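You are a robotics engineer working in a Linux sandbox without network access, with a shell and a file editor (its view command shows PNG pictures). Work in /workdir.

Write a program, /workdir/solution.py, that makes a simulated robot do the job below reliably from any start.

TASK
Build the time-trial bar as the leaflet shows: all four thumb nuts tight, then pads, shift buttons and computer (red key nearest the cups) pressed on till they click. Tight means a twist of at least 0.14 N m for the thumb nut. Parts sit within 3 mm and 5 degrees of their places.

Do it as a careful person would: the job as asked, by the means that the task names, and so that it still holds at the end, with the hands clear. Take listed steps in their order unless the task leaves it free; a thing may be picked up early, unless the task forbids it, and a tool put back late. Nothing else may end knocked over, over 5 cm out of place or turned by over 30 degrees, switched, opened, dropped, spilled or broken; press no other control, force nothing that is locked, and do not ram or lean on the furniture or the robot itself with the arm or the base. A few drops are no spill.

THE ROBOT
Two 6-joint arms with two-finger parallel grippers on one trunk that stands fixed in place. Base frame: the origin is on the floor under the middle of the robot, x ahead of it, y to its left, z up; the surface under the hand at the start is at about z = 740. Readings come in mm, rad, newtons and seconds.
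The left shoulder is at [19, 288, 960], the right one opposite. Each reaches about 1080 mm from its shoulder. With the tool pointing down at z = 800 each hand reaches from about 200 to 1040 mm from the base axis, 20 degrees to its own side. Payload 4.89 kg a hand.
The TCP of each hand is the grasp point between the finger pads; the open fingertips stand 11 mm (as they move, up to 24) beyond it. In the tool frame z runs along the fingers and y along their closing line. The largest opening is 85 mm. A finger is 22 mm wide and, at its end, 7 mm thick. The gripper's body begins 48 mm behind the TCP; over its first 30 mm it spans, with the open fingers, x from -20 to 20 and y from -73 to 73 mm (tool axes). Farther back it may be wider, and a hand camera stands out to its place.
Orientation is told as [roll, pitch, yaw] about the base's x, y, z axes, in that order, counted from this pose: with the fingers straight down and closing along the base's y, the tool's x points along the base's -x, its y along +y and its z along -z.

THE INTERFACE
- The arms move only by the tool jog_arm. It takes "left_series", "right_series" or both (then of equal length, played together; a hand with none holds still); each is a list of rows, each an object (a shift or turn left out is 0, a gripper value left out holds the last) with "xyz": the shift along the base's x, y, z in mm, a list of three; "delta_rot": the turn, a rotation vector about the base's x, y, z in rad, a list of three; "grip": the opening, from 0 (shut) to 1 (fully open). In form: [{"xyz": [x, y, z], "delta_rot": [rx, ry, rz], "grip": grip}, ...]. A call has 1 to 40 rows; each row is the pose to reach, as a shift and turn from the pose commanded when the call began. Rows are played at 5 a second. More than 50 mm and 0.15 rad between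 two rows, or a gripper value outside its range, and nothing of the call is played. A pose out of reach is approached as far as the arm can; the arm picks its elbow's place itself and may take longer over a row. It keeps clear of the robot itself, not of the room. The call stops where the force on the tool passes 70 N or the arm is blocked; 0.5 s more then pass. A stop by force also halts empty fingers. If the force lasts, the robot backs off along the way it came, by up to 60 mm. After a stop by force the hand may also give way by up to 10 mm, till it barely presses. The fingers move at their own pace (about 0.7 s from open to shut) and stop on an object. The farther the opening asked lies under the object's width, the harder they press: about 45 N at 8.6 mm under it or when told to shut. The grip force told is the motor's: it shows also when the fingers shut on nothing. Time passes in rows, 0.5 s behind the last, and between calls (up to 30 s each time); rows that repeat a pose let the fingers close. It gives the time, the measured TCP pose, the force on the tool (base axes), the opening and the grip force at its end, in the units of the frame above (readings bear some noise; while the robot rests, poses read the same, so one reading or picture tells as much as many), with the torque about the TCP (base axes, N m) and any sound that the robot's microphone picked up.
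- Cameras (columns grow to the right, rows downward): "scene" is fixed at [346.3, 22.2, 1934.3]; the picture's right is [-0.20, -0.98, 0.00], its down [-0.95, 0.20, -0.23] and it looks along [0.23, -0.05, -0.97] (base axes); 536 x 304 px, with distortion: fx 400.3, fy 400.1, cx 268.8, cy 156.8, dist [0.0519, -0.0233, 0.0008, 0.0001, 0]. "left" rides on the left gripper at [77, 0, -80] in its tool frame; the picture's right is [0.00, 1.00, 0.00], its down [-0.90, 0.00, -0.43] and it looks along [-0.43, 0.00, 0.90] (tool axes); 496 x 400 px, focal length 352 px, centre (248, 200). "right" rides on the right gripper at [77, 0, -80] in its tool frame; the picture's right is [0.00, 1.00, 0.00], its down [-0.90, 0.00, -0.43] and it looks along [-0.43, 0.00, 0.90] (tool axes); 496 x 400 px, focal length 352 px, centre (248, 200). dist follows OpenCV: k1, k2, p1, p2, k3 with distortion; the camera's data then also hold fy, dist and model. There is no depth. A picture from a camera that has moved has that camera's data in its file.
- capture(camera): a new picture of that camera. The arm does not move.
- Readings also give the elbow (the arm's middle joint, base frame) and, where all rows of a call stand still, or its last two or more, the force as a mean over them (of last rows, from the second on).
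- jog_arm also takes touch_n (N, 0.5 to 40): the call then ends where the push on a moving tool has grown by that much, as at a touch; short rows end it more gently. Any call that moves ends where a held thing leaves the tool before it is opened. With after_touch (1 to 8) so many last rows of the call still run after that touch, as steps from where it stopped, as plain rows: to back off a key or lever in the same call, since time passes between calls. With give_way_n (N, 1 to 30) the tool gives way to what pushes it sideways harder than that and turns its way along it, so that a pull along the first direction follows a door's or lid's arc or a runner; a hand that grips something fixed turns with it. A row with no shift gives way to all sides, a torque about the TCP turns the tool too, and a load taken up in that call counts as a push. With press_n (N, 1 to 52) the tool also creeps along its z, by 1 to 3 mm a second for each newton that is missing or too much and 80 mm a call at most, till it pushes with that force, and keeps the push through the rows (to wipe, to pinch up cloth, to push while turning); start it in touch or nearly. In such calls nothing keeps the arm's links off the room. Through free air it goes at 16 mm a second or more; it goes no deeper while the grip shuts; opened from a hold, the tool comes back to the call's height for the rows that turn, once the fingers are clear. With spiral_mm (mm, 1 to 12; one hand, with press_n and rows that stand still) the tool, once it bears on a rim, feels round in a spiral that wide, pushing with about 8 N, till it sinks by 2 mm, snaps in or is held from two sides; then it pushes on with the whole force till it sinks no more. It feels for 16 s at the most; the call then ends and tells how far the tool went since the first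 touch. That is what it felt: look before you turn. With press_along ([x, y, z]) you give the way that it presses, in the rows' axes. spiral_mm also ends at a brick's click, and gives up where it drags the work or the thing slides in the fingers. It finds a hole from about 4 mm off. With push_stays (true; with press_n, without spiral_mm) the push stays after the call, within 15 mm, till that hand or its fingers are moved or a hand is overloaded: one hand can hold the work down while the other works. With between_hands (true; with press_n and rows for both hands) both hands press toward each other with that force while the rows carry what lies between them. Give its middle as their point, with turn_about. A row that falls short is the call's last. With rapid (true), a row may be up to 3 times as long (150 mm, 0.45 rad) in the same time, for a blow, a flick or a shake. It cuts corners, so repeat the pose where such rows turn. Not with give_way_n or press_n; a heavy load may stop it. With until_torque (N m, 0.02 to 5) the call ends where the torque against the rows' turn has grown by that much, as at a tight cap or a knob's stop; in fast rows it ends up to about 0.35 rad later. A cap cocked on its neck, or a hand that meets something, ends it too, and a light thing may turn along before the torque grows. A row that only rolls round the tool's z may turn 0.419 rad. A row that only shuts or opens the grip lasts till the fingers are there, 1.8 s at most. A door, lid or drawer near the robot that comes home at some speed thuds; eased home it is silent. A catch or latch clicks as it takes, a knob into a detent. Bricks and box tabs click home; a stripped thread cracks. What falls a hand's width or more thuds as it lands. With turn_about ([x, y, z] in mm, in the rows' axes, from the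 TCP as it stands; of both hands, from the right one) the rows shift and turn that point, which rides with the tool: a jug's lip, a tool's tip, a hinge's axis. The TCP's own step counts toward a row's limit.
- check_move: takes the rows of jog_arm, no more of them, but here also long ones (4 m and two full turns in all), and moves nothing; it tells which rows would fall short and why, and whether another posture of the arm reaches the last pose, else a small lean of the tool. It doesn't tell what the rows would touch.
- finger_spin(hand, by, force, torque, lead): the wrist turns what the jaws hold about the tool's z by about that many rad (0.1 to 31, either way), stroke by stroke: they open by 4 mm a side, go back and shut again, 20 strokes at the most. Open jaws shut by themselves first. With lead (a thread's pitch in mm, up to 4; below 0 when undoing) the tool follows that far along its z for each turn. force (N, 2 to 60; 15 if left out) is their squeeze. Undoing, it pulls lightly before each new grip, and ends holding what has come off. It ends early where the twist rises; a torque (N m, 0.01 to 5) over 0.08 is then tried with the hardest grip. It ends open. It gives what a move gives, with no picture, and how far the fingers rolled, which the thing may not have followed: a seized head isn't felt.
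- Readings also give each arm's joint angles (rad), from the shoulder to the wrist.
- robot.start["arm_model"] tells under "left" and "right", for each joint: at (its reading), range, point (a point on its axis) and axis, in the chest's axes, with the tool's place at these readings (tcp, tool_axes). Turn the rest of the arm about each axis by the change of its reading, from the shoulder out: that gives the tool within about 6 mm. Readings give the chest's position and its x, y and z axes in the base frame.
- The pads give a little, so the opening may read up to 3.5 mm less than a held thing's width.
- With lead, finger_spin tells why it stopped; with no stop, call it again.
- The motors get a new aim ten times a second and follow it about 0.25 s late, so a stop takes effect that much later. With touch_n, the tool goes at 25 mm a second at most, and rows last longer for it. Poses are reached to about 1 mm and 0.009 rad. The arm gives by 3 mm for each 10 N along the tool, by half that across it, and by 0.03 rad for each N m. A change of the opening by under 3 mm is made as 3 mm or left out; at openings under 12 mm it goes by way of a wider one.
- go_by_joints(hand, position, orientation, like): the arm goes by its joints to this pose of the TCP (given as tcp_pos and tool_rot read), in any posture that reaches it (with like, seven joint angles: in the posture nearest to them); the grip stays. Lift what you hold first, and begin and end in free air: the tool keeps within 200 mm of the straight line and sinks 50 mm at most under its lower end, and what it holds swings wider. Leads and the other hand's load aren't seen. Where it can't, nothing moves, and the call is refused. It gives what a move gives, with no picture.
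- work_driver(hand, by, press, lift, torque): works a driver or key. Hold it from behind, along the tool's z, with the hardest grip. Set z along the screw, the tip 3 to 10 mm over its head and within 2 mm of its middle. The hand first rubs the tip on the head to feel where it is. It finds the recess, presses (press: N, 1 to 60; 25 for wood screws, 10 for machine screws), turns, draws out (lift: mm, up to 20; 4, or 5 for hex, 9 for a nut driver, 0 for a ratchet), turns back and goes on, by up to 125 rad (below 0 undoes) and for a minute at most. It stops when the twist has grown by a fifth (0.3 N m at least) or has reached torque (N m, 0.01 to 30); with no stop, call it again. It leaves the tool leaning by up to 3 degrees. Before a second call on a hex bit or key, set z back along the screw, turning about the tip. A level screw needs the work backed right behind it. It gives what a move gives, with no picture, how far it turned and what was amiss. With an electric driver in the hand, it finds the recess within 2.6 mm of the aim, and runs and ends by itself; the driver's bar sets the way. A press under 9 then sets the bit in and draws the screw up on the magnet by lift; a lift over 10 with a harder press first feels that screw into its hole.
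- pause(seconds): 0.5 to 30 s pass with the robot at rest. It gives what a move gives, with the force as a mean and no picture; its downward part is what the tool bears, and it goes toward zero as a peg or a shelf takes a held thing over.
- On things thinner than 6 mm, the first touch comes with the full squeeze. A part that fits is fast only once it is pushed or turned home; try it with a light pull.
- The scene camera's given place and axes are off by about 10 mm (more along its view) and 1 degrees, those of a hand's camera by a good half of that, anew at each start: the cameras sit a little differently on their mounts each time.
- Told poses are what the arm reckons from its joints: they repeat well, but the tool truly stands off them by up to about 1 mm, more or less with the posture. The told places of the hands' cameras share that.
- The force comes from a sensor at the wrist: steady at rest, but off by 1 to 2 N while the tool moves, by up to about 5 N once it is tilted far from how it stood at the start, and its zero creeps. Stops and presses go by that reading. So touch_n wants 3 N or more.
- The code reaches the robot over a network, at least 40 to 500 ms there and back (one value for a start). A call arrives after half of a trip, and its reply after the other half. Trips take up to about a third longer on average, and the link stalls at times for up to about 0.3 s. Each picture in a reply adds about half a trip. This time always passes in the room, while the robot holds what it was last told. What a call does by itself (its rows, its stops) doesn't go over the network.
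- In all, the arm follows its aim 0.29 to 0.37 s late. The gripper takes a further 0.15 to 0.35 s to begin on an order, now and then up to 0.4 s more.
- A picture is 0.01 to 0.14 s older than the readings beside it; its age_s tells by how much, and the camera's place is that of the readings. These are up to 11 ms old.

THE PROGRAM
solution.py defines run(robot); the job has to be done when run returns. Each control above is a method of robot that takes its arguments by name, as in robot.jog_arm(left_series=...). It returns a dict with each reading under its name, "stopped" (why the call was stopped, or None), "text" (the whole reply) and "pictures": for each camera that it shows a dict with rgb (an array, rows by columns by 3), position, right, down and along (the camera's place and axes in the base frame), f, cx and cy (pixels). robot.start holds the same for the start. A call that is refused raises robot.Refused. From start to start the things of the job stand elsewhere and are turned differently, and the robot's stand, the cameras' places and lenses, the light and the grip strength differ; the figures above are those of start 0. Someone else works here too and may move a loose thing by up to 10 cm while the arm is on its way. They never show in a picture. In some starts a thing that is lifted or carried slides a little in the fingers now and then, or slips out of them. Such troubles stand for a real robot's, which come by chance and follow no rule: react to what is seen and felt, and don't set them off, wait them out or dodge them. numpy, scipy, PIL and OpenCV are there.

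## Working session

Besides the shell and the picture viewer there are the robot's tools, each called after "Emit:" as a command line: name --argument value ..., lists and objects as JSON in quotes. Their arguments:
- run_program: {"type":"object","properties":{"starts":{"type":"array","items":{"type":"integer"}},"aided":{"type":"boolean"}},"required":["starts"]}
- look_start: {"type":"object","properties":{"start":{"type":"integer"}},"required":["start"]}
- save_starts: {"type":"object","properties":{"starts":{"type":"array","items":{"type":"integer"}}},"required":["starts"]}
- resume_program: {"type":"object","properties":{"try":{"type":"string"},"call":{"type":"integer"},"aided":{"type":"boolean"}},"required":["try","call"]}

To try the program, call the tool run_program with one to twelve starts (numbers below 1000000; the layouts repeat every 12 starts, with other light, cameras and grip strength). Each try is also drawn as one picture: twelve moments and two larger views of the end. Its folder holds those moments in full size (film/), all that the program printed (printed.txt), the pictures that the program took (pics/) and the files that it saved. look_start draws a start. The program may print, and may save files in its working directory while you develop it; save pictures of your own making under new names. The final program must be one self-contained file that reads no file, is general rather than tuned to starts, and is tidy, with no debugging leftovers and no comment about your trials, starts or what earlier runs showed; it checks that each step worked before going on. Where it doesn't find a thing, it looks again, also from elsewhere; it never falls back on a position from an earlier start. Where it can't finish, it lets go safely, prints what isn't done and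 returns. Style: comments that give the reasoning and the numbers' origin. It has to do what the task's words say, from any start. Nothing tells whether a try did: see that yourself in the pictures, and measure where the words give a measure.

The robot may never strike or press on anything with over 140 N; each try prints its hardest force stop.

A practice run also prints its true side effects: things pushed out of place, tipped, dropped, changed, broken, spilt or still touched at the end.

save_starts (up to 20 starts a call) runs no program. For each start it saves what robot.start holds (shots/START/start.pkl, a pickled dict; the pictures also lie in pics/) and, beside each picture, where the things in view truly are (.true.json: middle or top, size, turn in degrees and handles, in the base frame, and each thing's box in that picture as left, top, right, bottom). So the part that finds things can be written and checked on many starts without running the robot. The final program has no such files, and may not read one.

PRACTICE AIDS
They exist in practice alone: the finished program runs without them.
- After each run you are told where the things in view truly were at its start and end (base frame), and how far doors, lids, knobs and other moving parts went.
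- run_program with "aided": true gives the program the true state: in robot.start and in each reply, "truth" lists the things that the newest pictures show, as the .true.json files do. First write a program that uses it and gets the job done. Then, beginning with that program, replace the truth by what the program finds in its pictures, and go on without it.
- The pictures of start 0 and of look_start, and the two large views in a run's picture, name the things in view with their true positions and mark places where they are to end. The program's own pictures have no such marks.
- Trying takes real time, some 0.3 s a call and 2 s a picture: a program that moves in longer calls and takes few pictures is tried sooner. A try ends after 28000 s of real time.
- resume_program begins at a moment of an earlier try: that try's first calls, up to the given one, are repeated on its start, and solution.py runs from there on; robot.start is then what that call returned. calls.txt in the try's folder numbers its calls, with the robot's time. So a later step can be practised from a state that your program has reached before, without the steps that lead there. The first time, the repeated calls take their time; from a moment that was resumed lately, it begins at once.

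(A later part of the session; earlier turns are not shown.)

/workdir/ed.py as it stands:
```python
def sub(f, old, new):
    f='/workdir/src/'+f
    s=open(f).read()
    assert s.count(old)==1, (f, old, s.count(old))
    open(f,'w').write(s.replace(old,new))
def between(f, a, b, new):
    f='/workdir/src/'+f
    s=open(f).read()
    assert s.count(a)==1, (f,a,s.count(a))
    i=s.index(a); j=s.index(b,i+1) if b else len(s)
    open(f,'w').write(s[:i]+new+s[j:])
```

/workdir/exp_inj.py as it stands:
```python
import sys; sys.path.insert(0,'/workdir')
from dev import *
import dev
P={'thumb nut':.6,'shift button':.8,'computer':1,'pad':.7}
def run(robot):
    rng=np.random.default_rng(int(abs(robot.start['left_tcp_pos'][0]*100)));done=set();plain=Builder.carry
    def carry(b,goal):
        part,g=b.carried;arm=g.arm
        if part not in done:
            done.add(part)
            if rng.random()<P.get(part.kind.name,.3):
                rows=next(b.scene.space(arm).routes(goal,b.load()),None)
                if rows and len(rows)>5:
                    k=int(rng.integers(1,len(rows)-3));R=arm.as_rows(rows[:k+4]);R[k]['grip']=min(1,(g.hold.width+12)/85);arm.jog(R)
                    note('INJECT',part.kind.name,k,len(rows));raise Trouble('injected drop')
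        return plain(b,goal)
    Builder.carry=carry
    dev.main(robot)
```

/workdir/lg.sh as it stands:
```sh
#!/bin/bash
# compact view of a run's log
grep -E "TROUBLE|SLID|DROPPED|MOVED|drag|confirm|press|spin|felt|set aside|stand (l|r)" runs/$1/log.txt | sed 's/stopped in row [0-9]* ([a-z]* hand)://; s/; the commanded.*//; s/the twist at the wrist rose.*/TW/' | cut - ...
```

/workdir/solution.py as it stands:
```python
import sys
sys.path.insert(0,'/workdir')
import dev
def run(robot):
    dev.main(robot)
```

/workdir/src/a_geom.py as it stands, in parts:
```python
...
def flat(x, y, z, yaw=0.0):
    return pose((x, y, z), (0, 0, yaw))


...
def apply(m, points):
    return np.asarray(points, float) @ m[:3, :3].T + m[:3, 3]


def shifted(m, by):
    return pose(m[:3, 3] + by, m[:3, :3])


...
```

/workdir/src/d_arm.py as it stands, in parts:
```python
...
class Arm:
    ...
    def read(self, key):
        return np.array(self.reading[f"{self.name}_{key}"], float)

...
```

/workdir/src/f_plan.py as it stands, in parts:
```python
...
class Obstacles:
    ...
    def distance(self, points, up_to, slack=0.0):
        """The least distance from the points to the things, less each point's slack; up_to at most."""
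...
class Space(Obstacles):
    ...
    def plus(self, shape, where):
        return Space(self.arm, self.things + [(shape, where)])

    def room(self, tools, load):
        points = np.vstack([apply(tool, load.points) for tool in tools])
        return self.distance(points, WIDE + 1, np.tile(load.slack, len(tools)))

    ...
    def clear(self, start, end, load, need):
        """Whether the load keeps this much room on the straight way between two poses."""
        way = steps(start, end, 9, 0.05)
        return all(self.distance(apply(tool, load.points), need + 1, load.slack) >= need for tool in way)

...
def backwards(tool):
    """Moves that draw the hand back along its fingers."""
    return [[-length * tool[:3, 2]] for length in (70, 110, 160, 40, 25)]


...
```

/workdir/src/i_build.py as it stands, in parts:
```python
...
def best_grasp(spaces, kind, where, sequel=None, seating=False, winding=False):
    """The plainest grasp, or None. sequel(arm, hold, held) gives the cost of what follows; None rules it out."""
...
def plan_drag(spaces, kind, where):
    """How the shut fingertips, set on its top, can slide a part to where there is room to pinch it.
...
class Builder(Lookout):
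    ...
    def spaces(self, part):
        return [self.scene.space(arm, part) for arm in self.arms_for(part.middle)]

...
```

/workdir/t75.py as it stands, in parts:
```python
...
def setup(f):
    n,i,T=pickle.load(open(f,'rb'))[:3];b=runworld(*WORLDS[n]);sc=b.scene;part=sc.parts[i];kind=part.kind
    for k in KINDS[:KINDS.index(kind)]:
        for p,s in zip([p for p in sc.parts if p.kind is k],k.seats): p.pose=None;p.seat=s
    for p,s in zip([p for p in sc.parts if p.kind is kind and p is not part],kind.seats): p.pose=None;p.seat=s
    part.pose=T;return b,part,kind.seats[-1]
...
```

```bash
cd /workdir && for f in runs/02[0-7]*/log.txt runs/03*/log.txt; do awk -v f=$f '/INJECT/{inj=NR} /DROPPED|left the tool|SLID/&&NR>inj+2{print f, substr($0,1,150)}' $f; done
```

```text
runs/020_start28/log.txt [458 1770s]   SLID 0.77 [ 7.1   0.79 -4.12] [-0.11 -2.    0.83]
runs/020_start30/log.txt [98 262s]   TROUBLE the left arm was stopped: stopped in row 5 (left hand): the held thing left the tool; the commanded pose is no [669.57 338.35 802.
runs/020_start30/log.txt [99 264s]   DROPPED red riser [-32.01 423.31  62.76] [ 179.96   12.12 -135.01]
runs/020_start30/log.txt [195 520s]   TROUBLE the left arm was stopped: stopped in row 5 (left hand): the held thing left the tool; the commanded pose is no [705.84 190.39 802
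runs/020_start30/log.txt [196 522s]   DROPPED extension [  4.58 275.2   62.34] [179.95  -0.18 179.97]
runs/020_start30/log.txt [272 741s]   TROUBLE the right arm was stopped: stopped in row 5 (right hand): the held thing left the tool; the commanded pose is  [ 730.17 -395.04  
runs/020_start30/log.txt [273 742s]   DROPPED cup [  31.91 -310.53   70.81] [165.54  -0.17 -98.12]
runs/020_start31/log.txt [100 254s]   TROUBLE the right arm was stopped: stopped in row 5 (right hand): the held thing left the tool; the commanded pose is  [ 499.74 -195.61  
runs/020_start31/log.txt [101 255s]   DROPPED red riser [-150.45 -260.52   63.5 ] [-179.93   -0.19 -141.3 ]
runs/020_start31/log.txt [111 280s]   TROUBLE the right arm was stopped: stopped in row 5 (right hand): the held thing left the tool; the commanded pose is  [ 500.34 -210.3   
runs/020_start31/log.txt [112 282s]   DROPPED red riser [-149.63 -275.2    63.74] [ 179.96   -0.15 -162.9 ]
runs/020_start31/log.txt [164 422s]   SLID 0.81 [ 0.16 -0.1   2.79] [-0.    0.01  0.07]
runs/020_start31/log.txt [223 580s]   TROUBLE the left arm was stopped: stopped in row 5 (left hand): the held thing left the tool; the commanded pose is no [748.88 340.71 794
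runs/020_start31/log.txt [224 582s]   DROPPED extension [ 97.22 276.83  54.72] [-179.6     0.08  179.66]
runs/020_start32/log.txt [150 336s]   TROUBLE the left arm was stopped: stopped in row 5 (left hand): the held thing left the tool; the commanded pose is no [743.27 -23.09 800
runs/020_start32/log.txt [151 337s]   DROPPED bridge [143.94  63.52  60.19] [ 179.92    0.04 -176.92]
runs/024_start24/log.txt [90 208s]   TROUBLE the right arm was stopped: stopped in row 5 (right hand): the held thing left the tool; the commanded pose is  [ 789.28 -477.97  8
runs/024_start24/log.txt [91 208s]   DROPPED red riser [ 139.07 -442.8    62.62] [-179.91    0.06  176.55]
runs/024_start24/log.txt [106 238s]   DROPPED red riser [ 144.59 -436.76   62.38] [180.    -0.35 152.94]
runs/024_start24/log.txt [120 267s]   TROUBLE the right arm was stopped: stopped in row 5 (right hand): the held thing left the tool; the commanded pose is  [ 787.99 -470.14  
runs/024_start24/log.txt [121 268s]   DROPPED red riser [ 137.86 -435.07   59.61] [-180.     -0.29  148.87]
runs/024_start25/log.txt [86 217s]   TROUBLE the left arm was stopped: stopped in row 5 (left hand): the held thing left the tool; the commanded pose is no [867.4  202.12 803.
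runs/024_start25/log.txt [87 218s]   DROPPED red riser [217.08 238.34  62.66] [179.99  -0.18 113.14]
runs/024_start25/log.txt [125 296s]   SLID 0.94 [ 0.08 -0.08  2.67] [-0.12  0.32 -0.06]
runs/024_start30/log.txt [74 186s]   SLID 0.97 [-0.25 -0.03  2.69] [-0.03 -0.02  0.01]
runs/024_start45/log.txt [242 506s]   TROUBLE the left arm was stopped: stopped in row 5 (left hand): the held thing left the tool; the commanded pose is no [528.17 316.47 919
runs/024_start45/log.txt [243 507s]   DROPPED extension [-72.18 303.68 180.11] [-179.63   -0.02  -33.82]
runs/024_start45/log.txt [278 579s]   TROUBLE the right arm was stopped: stopped in row 4 (right hand): the held thing left the tool; the commanded pose is  [ 714.68 -236.46  
runs/024_start45/log.txt [279 580s]   DROPPED extension [ 114.47 -249.66  153.71] [179.69   0.11 174.95]
runs/024_start46/log.txt [84 194s]   SLID 0.92 [0.43 0.   6.19] [-0.08 -0.01  0.03]
runs/025_start30/log.txt [141 350s]   SLID 0.96 [-0.16 -0.07  2.69] [0.08 0.28 0.02]
runs/025_start30/log.txt [261 633s]   SLID 1.00 [0.2  0.06 3.9 ] [ 0.89 -0.28  0.03]
runs/025_start30/log.txt [324 782s]   SLID 0.91 [-3.07 -0.25  5.14] [ 0.07 -1.42 -0.  ]
runs/025_start30/log.txt [473 1723s]   TROUBLE the right arm was stopped: stopped in row 6 (right hand): the held thing left the tool; the commanded pose is  [ 788.29 -468.94 
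runs/025_start30/log.txt [474 1724s]   DROPPED pad [  90.02 -384.41  210.16] [-179.86   -0.05 -108.68]
runs/025_start30/log.txt [489 1757s]   TROUBLE the right arm was stopped: stopped in row 13 (right hand): the held thing left the tool; the commanded pose is [ 739.89 -234.09 
runs/025_start30/log.txt [490 1758s]   DROPPED pad [  41.42 -149.6   210.76] [-179.95    0.15 -147.75]
runs/030_start63/log.txt [242 424s]   SLID 0.98 [ 0.68 -0.07  3.67] [-0.02 -0.76  0.01]
runs/030_start63/log.txt [299 514s]   TROUBLE the left arm was stopped: stopped in row 10 (left hand): the held thing left the tool; the commanded pose is n [664.85 189.62 890
runs/030_start63/log.txt [300 514s]   DROPPED shift button [ 65.36 275.08 150.13] [-179.8   -11.61 -179.82]
runs/030_start63/log.txt [438 729s]   SLID 1.00 [-0.91  0.05  4.17] [-0.54  0.68 -0.13]
runs/030_start63/log.txt [1004 2223s]   SLID 0.93 [-0.2   0.11  2.9 ] [-0.01 -0.48 -0.  ]
runs/030_start66/log.txt [699 1720s]   SLID 0.90 [-0.74  0.1  -0.93] [-0.11 -3.63 -0.41]
runs/030_start66/log.txt [795 1883s]   SLID 0.85 [ 0.81 -0.04 -2.06] [ 0.03 -5.2  -0.04]
runs/034_start72/log.txt [559 828s]   SLID 0.93 [-2.81  0.05  3.87] [0.11 0.48 0.  ]
runs/034_start72/log.txt [915 1962s]   SLID 0.99 [ 0.1   0.25 -6.45] [ 0.48  1.27 -0.24]
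runs/034_start72/log.txt [1010 2079s]   SLID 0.97 [ 1.38  0.15 -6.91] [-0.34  1.39 -0.46]
runs/034_start72/log.txt [1092 2204s]   SLID 0.99 [ 1.53  0.27 -7.29] [-0.31  0.13 -0.  ]
runs/034_start72/log.txt [1112 2246s]   SLID 0.89 [ 0.9  -0.43 -8.23] [ 0.13 -0.5   0.02]
runs/034_start77/log.txt [849 2161s]   SLID 0.81 [ 1.28 -0.01 -8.15] [-0.32 -1.48 -0.23]
runs/034_start77/log.txt [891 2222s]   SLID 0.84 [ 1.57  0.06 -9.  ] [-0.22  0.1   0.04]
runs/034_start77/log.txt [935 2283s]   SLID 0.87 [ 2.01  0.03 -8.77] [ 0.05 -0.03 -0.11]
runs/034_start77/log.txt [981 2348s]   SLID 0.82 [ 1.44  0.01 -8.38] [-0.03 -1.66 -0.  ]
runs/034_start77/log.txt [1020 2405s]   SLID 0.89 [ 1.46  0.1  -8.28] [-0.1   0.53 -0.06]
runs/034_start77/log.txt [1022 2407s]   SLID 0.83 [ 0.05 -0.05  0.22] [-0.01 -1.76 -0.05]
runs/034_start77/log.txt [1034 2435s]   SLID 0.89 [-0.16 -0.06  0.27] [-0.06 -0.66 -0.2 ]
runs/034_start77/log.txt [1104 2544s]   SLID 0.88 [ 1.76  0.03 -9.12] [-0.25  0.34 -0.11]
runs/034_start77/log.txt [1150 2608s]   SLID 0.87 [ 1.82  0.04 -8.69] [-0.01  0.62 -0.11]
runs/034_start77/log.txt [1196 2672s]   SLID 0.88 [ 1.75  0.07 -9.14] [-0.03 -0.49 -0.07]
runs/034_start77/log.txt [1242 2736s]   SLID 0.85 [ 1.73  0.07 -8.45] [-0.17 -0.67  0.07]
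runs/034_start77/log.txt [1283 2796s]   SLID 0.86 [ 1.73  0.09 -9.22] [-0.24 -0.35  0.13]
runs/034_start77/log.txt [1329 2861s]   SLID 0.84 [ 1.43 -0.06 -8.15] [-0.36 -1.27 -0.23]
runs/034_start77/log.txt [1367 2917s]   SLID 0.86 [ 1.47 -0.06 -8.54] [-0.22 -2.06 -0.23]
runs/034_start77/log.txt [1406 2974s]   SLID 0.88 [ 1.68  0.02 -9.07] [-0.26 -0.12 -0.16]
runs/034_start77/log.txt [1448 3035s]   SLID 0.87 [ 1.84  0.12 -9.05] [-0.11 -0.7   0.02]
```

```bash
cd /workdir && python3 - <<'E'
from ed import *
between('i_build.py','''    need = min(2.0, spaces[0].distance(points, 3) - 0.5)''','''

class Builder(Lookout):''','''    need = min(2.0, spaces[0].distance(points, 3) - 0.5)

    def ways(by):
        for space, tool in tools:
            over = shifted(tool, (0, 0, 3))
            way_in = (space.clear(tool, shifted(tool, by), hand, 3) and space.plus(kind.shape, where).room([over], hand) > 1
                      and space.way_out(over, hand, backwards(tool)))
            way_out = way_in and space.way_out(shifted(over, by), hand, [[(0, 0, 25)], *backwards(tool)])
            if way_out:
                yield space.arm, way_in[-1], over, by, (way_out[-1] - shifted(over, by))[:3, 3]

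    # The shortest way, and rather towards the robot. The part may lag behind the fingers, so
    # two thirds of the way should do as well; failing that, the whole way has to.
    for share, length, angle in itertools.product((0.67, 1), (25, 45, 70, 110, 160), sorted(range(-165, 181, 15), key=abs)):
        by = apply(flat(0, 0, 0, np.radians(angle)), (-length, 0, 0))
        if all(spaces[0].distance(points + s * by, 3) >= need for s in np.linspace(0, 1, 16)):
            way = next(ways(by), None)
            if way and all(best_grasp(spaces, kind, shifted(where, s * by)) for s in {share, 1}):
                return way
    return None
''')
E
cat > t76.py <<'E'
from t75 import *
for f in sys.argv[1:]:
    b,part,seat=setup(f'v/bad_{f}.pkl');t0=time.time();p=plan_drag(b.spaces(part),part.kind,part.pose)
    print(f,part.kind.name,(inv(b.arms[0].stand)@part.pose)[:2,3].round(),p and (p[0].name,fmt(p[2]),p[3]),f'{time.time()-t0:.0f}s',flush=True)
E
(OMP_NUM_THREADS=1 timeout 500 python3 t76.py 1_3 2_1 > o1.txt 2>&1 & OMP_NUM_THREADS=1 timeout 500 python3 t76.py 2_3 2_4 > o2.txt 2>&1; wait); cat o1.txt o2.txt
```

```text
1_3 shift button [ 22. 187.] None 7s
2_1 thumb nut [98. 54.] ('left', '[651.01 125.52 780.21] [180.  45.  60.]', array([43.47, 11.65,  0.  ])) 13s
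2_3 shift button [27. 86.] None 1s
2_4 thumb nut [119.  67.] ('left', '[671.62 138.3  780.21] [180.  45.  60.]', array([24.15, -6.47,  0.  ])) 11s
```

```bash
cd /workdir && python3 - <<'E'
s=open('exp_inj.py').read()
s=s.replace("P={'thumb nut':.6,'shift button':.8,'computer':1,'pad':.7}","P={'thumb nut':.3,'shift button':.6,'computer':1,'pad':.8}").replace("P.get(part.kind.name,.3)","P.get(part.kind.name,.15)")
s=s.replace("    Builder.carry=carry\n","    Builder.carry=carry\n    ptc=Builder.press_till_click\n    Builder.press_till_click=lambda b,arm,most:ptc(b,arm,12 if most==36 and rng.random()<.5 else most)\n")
open('exp_inj.py','w').write(s)
E
cp exp_inj.py solution.py; OMP_NUM_THREADS=1 timeout 500 python3 dry.py 8 0 2>&1 | tail -8
```

```text
== 8 missing 0 park [ 300.  280. 1200.] [1032.5  512.5]
13 6 {'rows': 235, 'detours': 0, 'none': 0}     drag red riser [ 666.53 -230.54  740.04] [-0.   -0.04 77.27] right [ 676.49 -218.6   784.68] [180.  60.  50.] [ 12.5  -21.65   0.  ]
      dragged [6.06 0.   3.5 ] [-0.  0. -0.] [0. 0. 0.] None
.[red riser right [25.0, 0.0, 10.0] t12 r4.1]>[red riser right [0.0, 0.0, 10.0] t0 r2.5]....[extension right [38.0, 0.0, 6.0] t12 r3.5].[extension left [172.0, 0.0, 70.0] t36 r7.6]>......[thumb nut left [0, 0, 7] t36 r5.3]>....[shift button left [0, 0, 15] t24 r7.5]..   t 40 {'rows': 2177, 'detours': 9, 'none': 0}
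== 0 missing 0 park [ 300.  450. 1200.] [1087.5  560. ]
14 6 {'rows': 338, 'detours': 1, 'none': 0} .....[extension left [172.0, 0.0, 70.0] t0 r7.6]>.[extension right [172.0, 0.0, 70.0] t0 r7.6]>..[cup left [0.0, 39.0, 15.0] t28 r5.3]>....[thumb nut right [0, 0, 7] t48 r5.8]>......   t 35 {'rows': 2216, 'detours': 4, 'none': 0}
```

Emit:
run_program --starts '[92,84,89,85]'

```text
start 92: the program ran to its end; ended at 2439 s after 1132 calls; force stops 0; side effects: none; picture: runs/035_start92/film.png
truly, at the start (base frame, mm): tall red riser middle [727.0, 174.0, 750.0], turned -54.0 degrees; tall red riser middle [667.0, -230.0, 750.0], turned 167.0 degrees; short silver riser middle [619.0, 238.0, 745.0], turned -92.0 degrees; short silver riser middle [856.0, -476.0, 745.0], turned -106.0 degrees; blue bridge middle [732.0, -22.0, 746.0], turned -87.0 degrees; bar extension middle [583.0, 447.0, 782.0], turned -105.0 degrees; bar extension middle [675.0, -340.0, 782.0], turned -83.0 degrees; white arm cup middle [424.0, 180.0, 750.0], turned 5.0 degrees; white arm cup middle [394.0, -390.0, 750.0], turned 78.0 degrees; thumb nut middle [647.0, 146.0, 746.0], turned -169.0 degrees; thumb nut middle [508.0, -210.0, 746.0], turned 94.0 degrees; grey arm pad middle [805.0, 359.0, 750.0], turned 157.0 degrees; orange shift button middle [677.0, 308.0, 752.0], turned -49.0 degrees; thumb nut middle [560.0, 21.0, 746.0], turned -20.0 degrees; thumb nut middle [398.0, -280.0, 746.0], turned -25.0 degrees; grey arm pad middle [659.0, -424.0, 750.0], turned -92.0 degrees
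truly, at the end (base frame, mm): tall red riser middle [600.0, -30.0, 830.0], turned -90.0 degrees; tall red riser middle [600.0, -140.0, 830.0], turned 90.0 degrees; short silver riser middle [600.0, -140.0, 845.0], turned -89.0 degrees; blue bridge middle [633.0, -86.0, 856.0], turned -90.0 degrees; bar extension middle [663.0, -140.0, 900.0], turned -90.0 degrees; bar extension middle [663.0, -30.0, 900.0], turned -90.0 degrees; white arm cup middle [601.0, -31.0, 880.0], turned 90.0 degrees; white arm cup middle [600.0, -141.0, 880.0], turned 90.0 degrees; grey arm pad middle [600.0, -141.0, 884.0], turned 90.0 degrees; orange shift button middle [772.0, -30.0, 949.0], turned -56.0 degrees; grey arm pad middle [601.0, -31.0, 884.0], turned -90.0 degrees; orange shift button middle [772.0, -140.0, 949.0], turned -11.0 degrees; bike computer middle [692.0, -86.0, 867.0], turned -90.0 degrees
Trying again: the left arm was stopped: stopped in row 5 (left hand): the held thing left the tool; the commanded pose is now the measured one.
Trying again: injected drop.
Trying again: the extension doesn't go home on its seat.
Trying again: injected drop.
Trying again: injected drop.
Trying again: injected drop.
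Trying again: injected drop.
Trying again: injected drop.
Trying again: injected drop.
The bar is built.

start 84: the program ran to its end; ended at 2850 s after 1148 calls; force stops 0; side effects: none; picture: runs/035_start84/film.png
truly, at the start (base frame, mm): tall red riser middle [627.0, 342.0, 750.0], turned 52.0 degrees; tall red riser middle [789.0, -478.0, 750.0], turned -94.0 degrees; short silver riser middle [861.0, 399.0, 745.0], turned 152.0 degrees; short silver riser middle [846.0, -350.0, 745.0], turned 50.0 degrees; blue bridge middle [798.0, -31.0, 746.0], turned -88.0 degrees; bar extension middle [720.0, 163.0, 782.0], turned 53.0 degrees; bar extension middle [692.0, -248.0, 782.0], turned -102.0 degrees; white arm cup middle [595.0, 485.0, 750.0], turned 14.0 degrees; white arm cup middle [626.0, -377.0, 750.0], turned -92.0 degrees; thumb nut middle [522.0, 166.0, 746.0], turned -84.0 degrees; thumb nut middle [582.0, -69.0, 746.0], turned 121.0 degrees; grey arm pad middle [751.0, 327.0, 750.0], turned -74.0 degrees; orange shift button middle [534.0, 20.0, 752.0], turned -177.0 degrees; thumb nut middle [544.0, -397.0, 746.0], turned -96.0 degrees; thumb nut middle [495.0, -53.0, 746.0], turned 158.0 degrees; grey arm pad middle [434.0, -249.0, 750.0], turned -122.0 degrees
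truly, at the end (base frame, mm): tall red riser middle [650.0, 20.0, 830.0], turned 90.0 degrees; tall red riser middle [650.0, -90.0, 830.0], turned -90.0 degrees; short silver riser middle [650.0, 20.0, 845.0], turned 90.0 degrees; short silver riser middle [651.0, -90.0, 845.0], turned 90.0 degrees; blue bridge middle [683.0, -35.0, 856.0], turned -90.0 degrees; bar extension middle [714.0, 20.0, 900.0], turned -90.0 degrees; bar extension middle [714.0, -90.0, 900.0], turned -90.0 degrees; white arm cup middle [651.0, -89.0, 880.0], turned 90.0 degrees; white arm cup middle [650.0, 20.0, 880.0], turned -90.0 degrees; grey arm pad middle [650.0, 20.0, 884.0], turned -90.0 degrees; orange shift button middle [646.0, 118.0, 752.0], turned 131.0 degrees; grey arm pad middle [651.0, -89.0, 884.0], turned -90.0 degrees; orange shift button middle [822.0, 19.0, 949.0], turned -42.0 degrees; bike computer middle [731.0, -355.0, 749.0], turned -82.0 degrees
Trying again: injected drop.
Trying again: injected drop.
Trying again: injected drop.
Trying again: injected drop.
Trying again: injected drop.
Trying again: no hand can get at the shift button.
Trying again: no hand can get at the shift button.
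Trying again: no hand can get at the shift button.
Trying again: no hand can get at the shift button.
Trying again: no hand can get at the shift button.
Trying again: no hand can get at the shift button.
Trying again: no hand can get at the shift button.
Trying again: no hand can get at the shift button.
Trying again: no hand can get at the shift button.
Trying again: no hand can get at the shift button.
Trying again: no hand can get at the shift button.
Trying again: no hand can get at the shift button.
Trying again: no hand can get at the shift button.
Trying again: no hand can get at the shift button.
Trying again: no hand can get at the shift button.
Given up: the shift button could not be mounted.
Not mounted: shift button, computer.

start 89: the program ran to its end; ended at 2434 s after 891 calls; force stops 0; side effects: none; picture: runs/035_start89/film.png
truly, at the start (base frame, mm): tall red riser middle [867.0, 447.0, 750.0], turned -139.0 degrees; tall red riser middle [536.0, -319.0, 750.0], turned -150.0 degrees; short silver riser middle [835.0, 93.0, 745.0], turned -12.0 degrees; short silver riser middle [1031.0, -415.0, 745.0], turned -21.0 degrees; blue bridge middle [880.0, -83.0, 746.0], turned 95.0 degrees; bar extension middle [650.0, 156.0, 782.0], turned 97.0 degrees; bar extension middle [819.0, -276.0, 782.0], turned -77.0 degrees; white arm cup middle [615.0, 287.0, 750.0], turned 69.0 degrees; white arm cup middle [582.0, -145.0, 750.0], turned 116.0 degrees; thumb nut middle [796.0, 318.0, 746.0], turned -84.0 degrees; thumb nut middle [652.0, 63.0, 746.0], turned -91.0 degrees; grey arm pad middle [897.0, 239.0, 750.0], turned 161.0 degrees; orange shift button middle [1083.0, 238.0, 752.0], turned -133.0 degrees; thumb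 nut middle [679.0, -3.0, 746.0], turned 92.0 degrees; thumb nut middle [664.0, -336.0, 746.0], turned -5.0 degrees; grey arm pad middle [812.0, -419.0, 750.0], turned -67.0 degrees
truly, at the end (base frame, mm): blue bridge middle [783.0, -36.0, 856.0], turned -90.0 degrees; bar extension middle [814.0, 20.0, 900.0], turned -90.0 degrees; bar extension middle [814.0, -90.0, 900.0], turned -90.0 degrees; white arm cup middle [751.0, 20.0, 880.0], turned 90.0 degrees; white arm cup middle [750.0, -90.0, 880.0], turned 90.0 degrees; grey arm pad middle [751.0, 20.0, 884.0], turned 90.0 degrees; orange shift button middle [894.0, 150.0, 752.0], turned -134.0 degrees; grey arm pad middle [750.0, -90.0, 884.0], turned -90.0 degrees; orange shift button middle [922.0, 20.0, 949.0], turned 141.0 degrees; bike computer middle [704.0, -405.0, 749.0], turned -52.0 degrees
Trying again: the left arm was stopped: stopped in row 9 (left hand): the held thing left the tool; the commanded pose is now the measured one.
Trying again: injected drop.
Trying again: injected drop.
Trying again: the right arm was stopped: stopped in row 5 (right hand): the held thing left the tool; the commanded pose is now the measured one.
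Trying again: the left arm was stopped: stopped in row 11 (left hand): the held thing left the tool; the commanded pose is now the measured one.
Trying again: no hand can get at the shift button.
Trying again: no hand can get at the shift button.
Trying again: no hand can get at the shift button.
Trying again: no hand can get at the shift button.
Trying again: no hand can get at the shift button.
Trying again: no hand can get at the shift button.
Trying again: no hand can get at the shift button.
Trying again: no hand can get at the shift button.
Trying again: no hand can get at the shift button.
Trying again: no hand can get at the shift button.
Trying again: no hand can get at the shift button.
Trying again: no hand can get at the shift button.
Trying again: no hand can get at the shift button.
Trying again: no hand can get at the shift button.
Trying again: no hand can get at the shift button.
Given up: the shift button could not be mounted.
Not mounted: shift button, computer.

start 85: the program ran to its end; ended at 2103 s after 953 calls; force stops 0; side effects: none; picture: runs/035_start85/film.png
truly, at the start (base frame, mm): tall red riser middle [868.0, 203.0, 750.0], turned 23.0 degrees; tall red riser middle [512.0, -399.0, 750.0], turned 0.0 degrees; short silver riser middle [640.0, 410.0, 745.0], turned 17.0 degrees; short silver riser middle [846.0, -598.0, 745.0], turned 1.0 degrees; blue bridge middle [798.0, -35.0, 746.0], turned -90.0 degrees; bar extension middle [649.0, 245.0, 782.0], turned -79.0 degrees; bar extension middle [545.0, -273.0, 782.0], turned -93.0 degrees; white arm cup middle [528.0, 375.0, 750.0], turned 33.0 degrees; white arm cup middle [668.0, -387.0, 750.0], turned 120.0 degrees; thumb nut middle [501.0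, 106.0, 746.0], turned 19.0 degrees; grey arm pad middle [810.0, 372.0, 750.0], turned -89.0 degrees; orange shift button middle [788.0, 80.0, 752.0], turned 34.0 degrees; thumb nut middle [568.0, 178.0, 746.0], turned -154.0 degrees; thumb nut middle [567.0, -95.0, 746.0], turned 108.0 degrees; grey arm pad middle [388.0, -80.0, 750.0], turned -123.0 degrees; orange shift button middle [454.0, -206.0, 752.0], turned -155.0 degrees
truly, at the end (base frame, mm): tall red riser middle [650.0, -90.0, 830.0], turned 90.0 degrees; short silver riser middle [650.0, -90.0, 845.0], turned 90.0 degrees; blue bridge middle [683.0, -36.0, 856.0], turned -90.0 degrees; bar extension middle [714.0, 20.0, 900.0], turned -90.0 degrees; bar extension middle [714.0, -90.0, 900.0], turned -90.0 degrees; white arm cup middle [650.0, 20.0, 880.0], turned 90.0 degrees; white arm cup middle [651.0, -90.0, 880.0], turned 90.0 degrees; grey arm pad middle [650.0, 20.0, 884.0], turned -90.0 degrees; orange shift button middle [822.0, 20.0, 949.0], turned 98.0 degrees; grey arm pad middle [651.0, -90.0, 884.0], turned -90.0 degrees; orange shift button middle [822.0, -90.0, 949.0], turned -146.0 degrees; bike computer middle [742.0, -36.0, 867.0], turned -90.0 degrees
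Trying again: injected drop.
Trying again: injected drop.
Trying again: injected drop.
Trying again: injected drop.
Trying again: injected drop.
Trying again: injected drop.
The bar is built.
```

```bash
cd /workdir; for s in 84 89; do echo == $s; grep -n "STEP shift" -A200 runs/035_start$s/log.txt | grep -vE "line up|held|rss" | cut -c1-150 | tail -n +1 | awk '/no hand can/{c++} c<2' | tail -32; done; ls runs/035_start84/cp*.pkl runs/035_start89/cp*.pkl | tr '\n' ' '
```

```text
== 84
360-[999 2456s] set aside shift button [779.22 244.05 752.17] [ -0.67  89.95 -27.2 ] 3 True
361-[1002 2483s]   inspect shift button 1.00 [0.48 0.29 0.07] [-0.52 -0.02  0.  ]
362-[1002 2483s]   take shift button left hold[0, 0, 15] tilt 23.98 room 4.03 1
363-[1009 2494s]   gripped 22.80 55.7 [ 0.2 -0.8 -0.1] [ 0.1  -0.22  0.79] [-0.   -0.15  0.27]
364-[1014 2505s]   set down [800.48 249.98 742.09] [  0.12  17.76 -29.97]
365-[1024 2520s]   fallen shift button 1.11 [799.48 250.7  740.26] [-0.02  0.01 80.18]
366-[1030 2530s]   confirm shift button 1.08 [799.53 250.82 740.37] [-0.02 -0.01 82.94]
367-[1030 2530s] set aside shift button [654.03 126.23 751.73] [   3.5    89.96 -135.91] 3 False
368-[1030 2530s] set aside shift button [654.03 126.23 751.73] [   3.5    89.96 -135.91] 3 False
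369-[1030 2530s] drag shift button [654.03 126.23 751.73] [   3.5    89.96 -135.91] None
370-[1030 2530s] drag shift button [654.03 126.23 751.73] [   3.5    89.96 -135.91] None
371-[1033 2544s]   inspect shift button 0.97 [-0.28 -0.02 -0.24] [ -0.04  -0.02 -10.57]
372-[1033 2544s]   take shift button left hold[0, 0, 15] tilt 12.03 room 7.50 1
373-[1040 2556s]   gripped 23.10 55.8 [ 0.5 -0.3  0.7] [-0.21  0.01  0.53] [-0.04  0.23  0.18]
380-[1053 2574s]   lowered 0.91 [ 0.9 -0.5  2.7] 
381-[1054 2576s]   press 12 197.65 [ 0.4 -0.2 11.6] 
382-[1062 2589s]   press 12 211.84 [ 0.4 -1.3 11.7] 
383-[1063 2591s]   press 20 210.55 [-0.1 -1.7 20.1] snap
384-[1063 2591s]   let go [-1.45 -7.21 13.63] [-0.61  0.15 -0.16]
385-[1070 2599s]   seated 0.94 [-0.29 -0.6   0.78] [-0.23 -0.03 -0.06]
386:[1070 2599s] STEP shift button [172. -55. 197.]
388-[1070 2599s] set aside shift button [654.03 126.23 751.73] [   3.5    89.96 -135.91] 3 False
389-[1070 2599s] set aside shift button [654.03 126.23 751.73] [   3.5    89.96 -135.91] 3 False
390-[1070 2599s] drag shift button [654.03 126.23 751.73] [   3.5    89.96 -135.91] None
391-[1070 2599s] drag shift button [654.03 126.23 751.73] [   3.5    89.96 -135.91] None
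392-[1074 2615s]   inspect shift button 0.89 [ 0.31 -0.17 -0.11] [ 0.03  0.   -0.  ]
393-[1074 2615s]   TROUBLE no hand can get at the shift button [572.45 119.25 917.71] [-179.85   -0.07 -179.82] 85.00 [1.  0.  0.5]
394-[1076 2618s] set aside shift button [654.01 126.43 751.42] [   3.49   89.96 -135.95] 3 False
395-[1076 2618s] set aside shift button [654.01 126.43 751.42] [   3.49   89.96 -135.95] 3 False
396-[1076 2618s] drag shift button [654.01 126.43 751.42] [   3.49   89.96 -135.95] None
397-[1076 2618s] drag shift button [654.01 126.43 751.42] [   3.49   89.96 -135.95] None
398-[1079 2631s]   inspect shift button 0.89 [-0.06  0.12 -0.32] [-0.59 -0.    0.  ]
== 89
293:[747 1783s] STEP shift button [172.  55. 197.]
295-[753 1797s]   inspect shift button 0.96 [ 0.29 -0.09 -0.3 ] [-0.01 -0.06 -1.63]
296-[753 1797s]   take shift button left hold[0, 0, 15] tilt 36.06 room 7.50 1
297-[760 1807s]   gripped 22.80 48.8 [ 0.6 -0.2  1.1] [0.11 0.84 0.24] [0.16 0.13 0.07]
299-[764 1812s]   DROPPED shift button [181.47  95.02 254.27] [-179.95   36.09  179.06]
300-[771 1820s]   fallen shift button 0.94 [903.05 143.01 751.81] [ -9.9   89.98 126.17]
301-[777 1831s]   confirm shift button 0.91 [903.19 142.94 751.75] [ -7.8   89.96 128.16]
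302-[777 1831s] set aside shift button [903.19 142.94 751.75] [ -7.8   89.96 128.16] 3 False
303-[777 1831s] set aside shift button [903.19 142.94 751.75] [ -7.8   89.96 128.16] 3 False
304-[777 1831s] drag shift button [903.19 142.94 751.75] [ -7.8   89.96 128.16] None
305-[777 1831s] drag shift button [903.19 142.94 751.75] [ -7.8   89.96 128.16] None
306-[783 1872s]   inspect shift button 0.97 [ 0.76 -0.01  0.08] [-0.01 -0.06 -3.94]
307-[783 1872s]   take shift button right hold[0, 0, 15] tilt 36.06 room 7.50 1
308-[790 1882s]   gripped 22.80 48.9 [ 0.  -0.1  0.4] [ 0.01 -0.18  0.25] [ 0.02 -0.16 -0.28]
315-[801 1896s]   lowered 6.98 [ 0.  -0.3  0.3] 
317-[803 1903s]   press 12 197.78 [-1.4 -2.7 12.3] 
318-[804 1905s]   press 20 197.70 [-3.8 -3.1 20.4] 
319-[805 1907s]   press 28 196.65 [-4.4 -3.8 27.4] snap
320-[805 1907s]   let go [ 1.3   0.36 -0.35] [ 0.   -1.02  0.1 ]
321-[812 1914s]   seated 0.83 [-0.    0.04 -0.12] [-0.25  0.34  0.02]
322:[812 1914s] STEP shift button [172. -55. 197.]
324-[812 1914s] set aside shift button [903.19 142.94 751.75] [ -7.8   89.96 128.16] 3 False
325-[812 1914s] set aside shift button [903.19 142.94 751.75] [ -7.8   89.96 128.16] 3 False
326-[812 1914s] drag shift button [903.19 142.94 751.75] [ -7.8   89.96 128.16] None
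327-[812 1914s] drag shift button [903.19 142.94 751.75] [ -7.8   89.96 128.16] None
328-[817 1954s]   inspect shift button 0.89 [ 0.36  0.33 -0.07] [-0.08 -0.02  0.  ]
329-[817 1954s]   TROUBLE no hand can get at the shift button [868.78 174.57 859.44] [-179.67   -0.12  134.98] 84.70 [-0.9 -0.3 -0.5]
330-[819 1957s] set aside shift button [903.01 142.65 751.39] [ -5.02  89.95 131.02] 3 False
331-[819 1957s] set aside shift button [903.01 142.65 751.39] [ -5.02  89.95 131.02] 3 False
332-[819 1957s] drag shift button [903.01 142.65 751.39] [ -5.02  89.95 131.02] None
333-[819 1957s] drag shift button [903.01 142.65 751.39] [ -5.02  89.95 131.02] None
334-[822 1989s]   inspect shift button 0.90 [-0.03 -0.14 -0.47] [-0.27 -0.01  0.  ]
runs/035_start84/cp1070.pkl runs/035_start84/cp120.pkl runs/035_start84/cp146.pkl runs/035_start84/cp173.pkl runs/035_start84/cp205.pkl runs/035_start84/cp234.pkl runs/035_start84/cp290.pkl runs/035_start84/cp334.pkl runs/035_start84/cp357.pkl runs/035_start84/cp404.pkl runs/035_start84/cp437.pkl runs/035_start84/cp540.pkl runs/035_start84/cp588.pkl runs/035_start84/cp637.pkl runs/035_start84/cp677.pkl runs/035_start84/cp876.pkl runs/035_start84/cp97.pkl runs/035_start89/cp103.pkl runs/035_start89/cp140.pkl runs/035_start89/cp189.pkl runs/035_start89/cp212.pkl runs/035_start89/cp238.pkl runs/035_start89/cp261.pkl runs/035_start89/cp286.pkl runs/035_start89/cp333.pkl runs/035_start89/cp391.pkl runs/035_start89/cp427.pkl runs/035_start89/cp462.pkl runs/035_start89/cp492.pkl runs/035_start89/cp553.pkl runs/035_start89/cp609.pkl runs/035_start89/cp646.pkl runs/035_start89/cp747.pkl runs/035_start89/cp812.pkl 
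```

```bash
cd /workdir && for s in 92 85 84 89; do echo == $s; ./lg.sh 035_start$s | grep -vE "spin|stand (l|r)|no hand|None$|False$" | cut -c1-130 | awk '/press/{if($0!~/snap/){next}} {print}' | head -48; done
```

```text
== 92
[96 114s] drag red riser [ 665.57 -229.05  740.48] [ 0.01 -0.04 77.24] right [ 673.49 -219.54  787.06] [180.  52.  50.] [ 17.68 -1
[125 196s]   TROUBLE the left arm was stopped:  the held thing left the tool
[126 197s]   DROPPED red riser [126.76 259.7   62.88] [-179.78   -0.16 -144.  ]
[141 215s]   confirm red riser 1.06 [729.95 176.63 740.11] [-0.04  0.07 33.03]
[167 251s] set aside red riser [ 683.16 -247.78  740.38] [ 0.04 -0.07 77.07] 10 True
[234 366s]   felt -0.21 [ 0.3 -1.1  2.1]  it sank and bears again, or is held from two sides
[309 480s]   TROUBLE injected drop [ 642.52 -239.03  924.61] [-179.71   11.92 -175.19] 40.00 [ 0.5 -0.6  0.1]
[310 481s]   DROPPED extension [  43.7  -153.93  184.71] [-179.72   11.84 -175.15]
[325 498s]   confirm extension 0.92 [ 611.   -347.42  740.26] [-0.02 -0.11  8.79]
[347 529s] set aside extension [520.16 463.67 740.06] [ -0.06  -0.02 -14.72] 16 True
[397 650s]   felt 5.40 [0.7 0.  0.6]  it sank and bears again, or is held from two sides
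[403 664s]   felt 5.41 [1.2 0.2 0.1]  it sank and bears again, or is held from two sides
[409 677s]   felt 5.46 [0.  0.3 0.6]  it sank and bears again, or is held from two sides
[410 679s]   TROUBLE the extension doesn't go home on its seat [ 639.12 -139.89  919.37] [-179.31  -12.83  179.6 ] 28.00 [ 0.  -0.
[434 721s]   confirm extension 0.85 [ 453.13 -202.83  740.23] [-0.09 -0.14 89.75]
[476 809s]   SLID 0.94 [ 0.04 -0.11  6.9 ] [-2.97 -0.05  0.21]
[508 849s]   SLID 0.81 [-0.24 -0.11  5.12] [-0.02 -0.99 -0.13]
[510 850s]   SLID 0.90 [-0.04 -0.04 -0.12] [-0.15  0.08  0.06]
[546 911s]   felt 5.67 [-0.4  0.5  1.4]  it sank and bears again, or is held from two sides
[569 1097s]   TROUBLE injected drop [ 576.36 -139.82  950.1 ] [ 179.83   -0.11 -179.89] 31.60 [-0.2  0.  -0.6]
[570 1098s]   DROPPED thumb nut [-22.47 -54.83 210.19] [ 179.77   -0.19 -179.86]
[586 1133s]   confirm thumb nut 0.97 [ 412.32 -267.79  750.22] [-24.84  90.   109.41]
[586 1133s] set aside thumb nut [ 412.32 -267.79  750.22] [-24.84  90.   109.41] 3 True
[617 1183s]   confirm thumb nut 1.04 [ 423.77 -234.29  739.54] [  0.02  -0.   -97.03]
[638 1216s]   felt 5.23 [ 0.1 -0.2  1. ]  it sank and bears again, or is held from two sides
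[670 1418s]   felt 5.02 [1.1 0.8 1. ]  it sank and bears again, or is held from two sides
[678 1584s] set aside thumb nut [558.68  21.42 739.97] [ 0.01 -0.01  4.12] 3 True
[694 1618s]   TROUBLE injected drop [445.56   9.63 854.17] [179.89  36.1  180.  ] 32.00 [ 0.  -1.   2.2]
[695 1620s]   DROPPED thumb nut [-153.76   94.6   114.19] [ 179.96   36.09 -179.94]
[710 1640s]   confirm thumb nut 1.10 [466.95   7.7  739.89] [ 0.02  0.02 26.83]
[732 1673s]   felt 5.57 [-0.3  0.5  1.4]  it sank and bears again, or is held from two sides
[753 1855s]   TROUBLE injected drop [631.87  34.59 938.95] [-179.89   12.2  -168.88] 66.00 [ 0.  -0.1  1.3]
[754 1857s]   DROPPED pad [ 32.86 119.81 198.91] [-179.71   12.18 -168.85]
[769 1890s]   confirm pad 0.81 [601.36 140.86 739.12] [ -0.03   0.08 164.98]
[784 1929s]   TROUBLE injected drop [ 657.23 -423.54  949.71] [-179.89    0.23  177.71] 66.00 [ 0.3  0.3 -1.2]
[785 1931s]   DROPPED pad [  58.51 -338.51  209.98] [-179.83    0.16  177.73]
[800 1967s]   confirm pad 0.92 [ 650.65 -435.98  739.79] [  0.04  -0.04 172.49]
[822 2004s]   press 36 133.89 [-3.9 -3.7 35.6] snap
[831 2012s] set aside pad [601.36 140.86 739.12] [ -0.03   0.08 164.98] 8 True
[875 2082s]   SLID 0.99 [-2.83 -0.    3.05] [ 0.03 -0.39 -0.1 ]
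[881 2092s]   press 28 134.10 [-7.5  1.5 27.4] snap
[909 2129s]   felt 1.45 [-0.6 -0.5  1.8]  it sank and bears again, or is held from two sides
[911 2133s]   press 20 197.06 [-1.6  0.3 19.7] snap
[931 2159s]   TROUBLE injected drop [536.71   2.56 956.48] [ 179.89   24.18 -171.81] 35.60 [-0.8 -0.3  0.4]
[932 2161s]   DROPPED shift button [-61.98  87.67 216.09] [ 179.95   24.16 -171.76]
[1018 2268s]   confirm shift button 1.03 [445.21 357.68 739.99] [ -0.01  -0.   165.15]
[1041 2309s]   felt 1.30 [ 1.  -0.3  2.5]  it sank and bears again, or is held from two sides
[1052 2326s]   press 28 210.83 [-0.1  0.7 27.2] snap
== 85
[97 137s] drag thumb nut [ 686.58 -124.06  739.98] [-0.01  0.04  5.33] right [ 695.82 -124.06  779.89] [180. -45. 180.] [ 21.65 -1
[237 398s]   TROUBLE injected drop [694.14 -34.6  932.09] [179.83   0.52 180.  ] 36.00 [0.1 0.6 0.7]
[238 400s]   DROPPED bridge [ 44.67   0.02 192.3 ] [ 179.95    0.54 -179.96]
[253 439s]   confirm bridge 0.93 [742.81 -34.14 745.09] [-3.36  3.49 -3.9 ]
[309 535s] set aside thumb nut [ 708.66 -137.05  739.87] [-0.01  0.04  9.36] 3 True
[315 547s]   MOVED thumb nut 0.96 [ 26.   -24.49  -0.05] [ 0.01 -0.06  0.46]
[414 694s]   TROUBLE injected drop [578.93 146.34 950.33] [179.89   0.   178.97] 32.40 [-0.2 -0.1  0.6]
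[415 696s]   DROPPED thumb nut [-70.17 181.16 209.6 ] [-179.86   -0.1   178.96]
[430 712s]   confirm thumb nut 1.10 [563.27 183.39 740.19] [ 0.04  0.01 -1.6 ]
[463 757s]   felt 5.00 [-0.3  0.6  0.7]  it sank and bears again, or is held from two sides
[494 949s]   felt 4.88 [ 0.3 -0.7  1.7]  it sank and bears again, or is held from two sides
[502 1105s] set aside thumb nut [566.13 -93.98 740.02] [ 0.01  0.   -2.46] 3 True
[548 1180s]   felt 5.05 [ 0.3 -0.8  1.3]  it sank and bears again, or is held from two sides
[556 1342s] set aside thumb nut [ 738.3  -156.98  739.81] [-0.   -0.02  9.82] 3 True
[594 1409s]   felt 4.84 [1.1 0.6 0.4]  it sank and bears again, or is held from two sides
[619 1615s]   TROUBLE injected drop [750.97 244.51 927.92] [-180.      0.11 -178.91] 66.00 [-0.1 -0.1 -0.5]
[620 1617s]   DROPPED pad [101.74 279.06 187.86] [-179.75    0.01 -178.92]
[635 1635s]   confirm pad 0.99 [778.47 343.02 740.33] [-0.04 -0.18  1.38]
[670 1684s]   press 28 147.33 [-6.9  0.  28.5] snap
[692 1717s]   TROUBLE injected drop [386.5  -79.04 950.24] [179.89   0.23 147.11] 66.00 [-0.3 -0.9  0.4]
[693 1719s]   DROPPED pad [-263.05  -44.59  210.11] [179.97   0.31 147.15]
[708 1735s]   confirm pad 0.96 [377.78 -64.71 740.36] [ -0.05   0.07 139.2 ]
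[743 1789s]   press 36 147.87 [-7.6 -4.1 36.2] snap
[783 1849s]   press 20 211.10 [-0.4  0.1 19.9] snap
[805 1881s]   TROUBLE injected drop [ 553.81 -173.35  920.69] [ 179.83   -0.23 -176.79] 35.10 [-0.3 -1.3  0.6]
[806 1883s]   DROPPED shift button [ -95.76 -139.25  180.92] [ 179.95   -0.1  -176.75]
[821 1907s]   confirm shift button 0.98 [497.31 -48.68 751.86] [ -72.76   90.   -178.6 ]
[821 1907s] set aside shift button [497.31 -48.68 751.86] [ -72.76   90.   -178.6 ] 3 True
[852 1959s]   confirm shift button 1.10 [502.99 -49.54 740.32] [ 0.02  0.   27.36]
[883 2009s]   press 28 208.64 [-1.7 -2.2 27.2] snap
[903 2038s]   TROUBLE injected drop [ 820.79 -258.16 1009.82] [179.89   0.52 107.01] 57.60 [ 0.  -1.   0.1]
[904 2040s]   DROPPED computer [ 171.34 -223.39  270.34] [179.9    0.23 106.93]
[917 2055s]   confirm computer 1.24 [ 815.95 -327.23  739.85] [ -0.01   0.11 -92.87]
[942 2089s]   press 28 118.06 [-3.5 -6.3 27.1] snap
== 84
[236 416s] set aside extension [769.51 125.95 740.32] [  0.05  -0.13 142.96] 15 True
[292 515s] set aside extension [ 628.74 -232.76  740.04] [  0.04   0.05 -12.53] 15 True
[359 635s] set aside cup [592.79 486.53 740.45] [ -0.06   0.01 103.57] 8 True
[431 758s]   felt 5.16 [-0.4  0.4  0.7]  it sank and bears again, or is held from two sides
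[454 944s]   TROUBLE injected drop [627.27 -89.12 949.62] [-179.89   -0.11  179.77] 32.30 [-0.4  0.1  0.7]
[455 946s]   DROPPED thumb nut [-21.66 -54.68 209.59] [-179.81   -0.1   179.81]
[470 968s]   confirm thumb nut 1.08 [ 608.65 -138.58  739.96] [ 0.02  0.01 96.6 ]
[482 990s]   TROUBLE injected drop [594.28 -79.26 930.34] [180.    -0.11 179.43] 32.00 [-0.8  1.7  0.7]
[483 991s]   DROPPED thumb nut [-55.04 -45.86 190.48] [-179.93    0.13  179.46]
[498 1012s]   confirm thumb nut 1.08 [502.93 -56.04 739.14] [   0.03    0.01 -113.6 ]
[534 1067s]   felt 4.70 [0.4 0.9 1.5]  it sank and bears again, or is held from two sides
[542 1240s] set aside thumb nut [580.27 -68.28 740.  ] [-0.01 -0.    1.89] 3 True
[580 1319s]   felt 4.49 [-8.4 -4.2 10.2] None 
[590 1485s] set aside thumb nut [ 608.65 -138.58  739.96] [ 0.02  0.01 96.6 ] 3 True
[631 1557s]   felt 5.31 [0.3 0.5 1.5]  it sank and bears again, or is held from two sides
[670 1772s]   press 36 133.58 [-10.2   5.5  36.6] snap
[694 1812s]   TROUBLE injected drop [648.11 -89.52 949.3 ] [ 179.89   -0.23 -179.77] 66.00 [0.6 0.5 0. ]
[695 1814s]   DROPPED pad [ -1.01 -55.47 209.57] [ 179.96   -0.21 -179.85]
[710 1852s]   confirm pad 0.63 [ 710.32 -103.23  795.27] [-78.08  -0.62  90.03]
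[710 1852s] drag pad [ 710.32 -103.23  795.27] [-78.08  -0.62  90.03] right [ 699.89 -136.85  853.86] [180.  35. -80.] [ -0. -25. 
[729 1924s]   confirm NOT pad 0.43 [ 742.51 -185.49  843.91]
[812 2093s]   confirm pad 0.99 [ 408.36 -251.    766.77] [ -89.95    0.04 -162.22]
[812 2093s] set aside pad [ 408.36 -251.    766.77] [ -89.95    0.04 -162.22] 8 True
[843 2144s]   confirm pad 0.92 [ 409.69 -265.75  739.64] [ 0.15  0.04 -2.07]
[870 2187s]   press 20 147.59 [-5.6  1.8 17.4] snap
[890 2219s]   TROUBLE injected drop [530.38  20.18 950.46] [-180.     12.32  166.99] 35.70 [0.5 0.3 1.3]
[891 2220s]   DROPPED shift button [-118.34   54.62  210.19] [-179.86   12.31  166.99]
[906 2241s]   confirm shift button 1.04 [654.03 126.23 751.73] [   3.5    89.96 -135.91]
[921 2282s]   TROUBLE injected drop [ 818.68   20.34 1002.77] [-179.71   11.8  -179.89] 35.40 [ 0.1 -0.1 -0.4]
[922 2284s]   DROPPED shift button [169.57  54.97 262.95] [-179.7    11.87 -179.84]
[936 2309s]   confirm shift button 0.96 [767.15  80.26 761.98] [-179.95   -0.02   -8.56]
[936 2309s] set aside shift button [767.15  80.26 761.98] [-179.95   -0.02   -8.56] 3 True
[968 2393s]   confirm shift button 0.99 [762.65 250.15 751.64] [ -4.92  89.99 -36.85]
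[968 2393s] set aside shift button [762.65 250.15 751.64] [ -4.92  89.99 -36.85] 3 True
[999 2456s]   confirm shift button 0.87 [779.22 244.05 752.17] [ -0.67  89.95 -27.2 ]
[999 2456s] set aside shift button [779.22 244.05 752.17] [ -0.67  89.95 -27.2 ] 3 True
[1030 2530s]   confirm shift button 1.08 [799.53 250.82 740.37] [-0.02 -0.01 82.94]
[1063 2591s]   press 20 210.55 [-0.1 -1.7 20.1] snap
== 89
[103 163s]   confirm silver riser 0.99 [1032.12 -414.55  739.98] [-0.09  0.03 69.33]
[105 167s] drag silver riser [1032.12 -414.55  739.98] [-0.09  0.03 69.33] right [1034.17 -414.55  779.4 ] [180.  20. 180.] [-70. 
[142 257s] set aside red riser [867.18 447.11 740.22] [  0.01  -0.   130.78] 9 True
[288 516s] set aside extension [ 757.31 -289.27  739.88] [-0.01 -0.11 12.68] 14 True
[351 621s]   TROUBLE the left arm was stopped:  the held thing left the tool
[352 622s]   DROPPED cup [-68.13 132.74 177.11] [165.43   0.   170.03]
[367 638s]   confirm cup 0.99 [651.84 200.94 740.41] [  0.01  -0.01 163.87]
[456 776s]   felt 4.66 [ 0.2 -0.6  1.6]  it sank and bears again, or is held from two sides
[486 969s]   felt 4.91 [-0.1  0.2  1.5]  it sank and bears again, or is held from two sides
[494 1132s] set aside thumb nut [652.19  63.71 740.06] [-0.   -0.   -2.67] 3 True
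[509 1159s]   TROUBLE injected drop [600.65  69.97 890.33] [-180.     12.09 -179.71] 31.50 [-0.1  0.  -0.1]
[510 1160s]   DROPPED thumb nut [-150.01  104.81  150.2 ] [-179.96   12.08  179.73]
[525 1177s]   confirm thumb nut 1.10 [609.06   6.53 740.38] [ 0.   -0.   34.56]
[547 1208s]   felt 4.68 [-0.6 -0.5  0.6]  it sank and bears again, or is held from two sides
[555 1361s] set aside thumb nut [679.07  -2.61 740.22] [-0.    0.   -3.22] 3 True
[603 1441s]   felt 5.30 [0.3 0.  1.8]  it sank and bears again, or is held from two sides
[639 1649s]   press 36 134.12 [-7.3  3.1 35.5] snap
[663 1683s]   TROUBLE injected drop [ 793.51 -319.74  926.84] [-179.77   -0.29 -163.9 ] 66.10 [ 0.  -0.4  0.6]
[664 1685s]   DROPPED pad [  43.11 -284.94  186.77] [-179.91   -0.38 -163.91]
[679 1700s]   confirm pad 0.97 [ 813.1  -414.34  739.48] [-0.11  0.05 22.7 ]
[690 1714s]   TROUBLE the right arm was stopped:  the held thing left the tool
[691 1715s]   DROPPED pad [  62.28 -379.73   66.57] [-179.86   -0.21 -157.89]
[706 1732s]   confirm pad 0.94 [ 814.11 -415.16  739.81] [ 0.17  0.09 24.24]
[741 1777s]   press 20 147.64 [-3.8 -1.6 18.7] snap
[763 1811s]   TROUBLE the left arm was stopped:  the held thing left the tool
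[764 1812s]   DROPPED shift button [181.47  95.02 254.27] [-179.95   36.09  179.06]
[777 1831s]   confirm shift button 0.91 [903.19 142.94 751.75] [ -7.8   89.96 128.16]
[802 1902s]   felt 0.93 [-0.4 -0.9  1.3]  it sank and bears again, or is held from two sides
[805 1907s]   press 28 196.65 [-4.4 -3.8 27.4] snap
```

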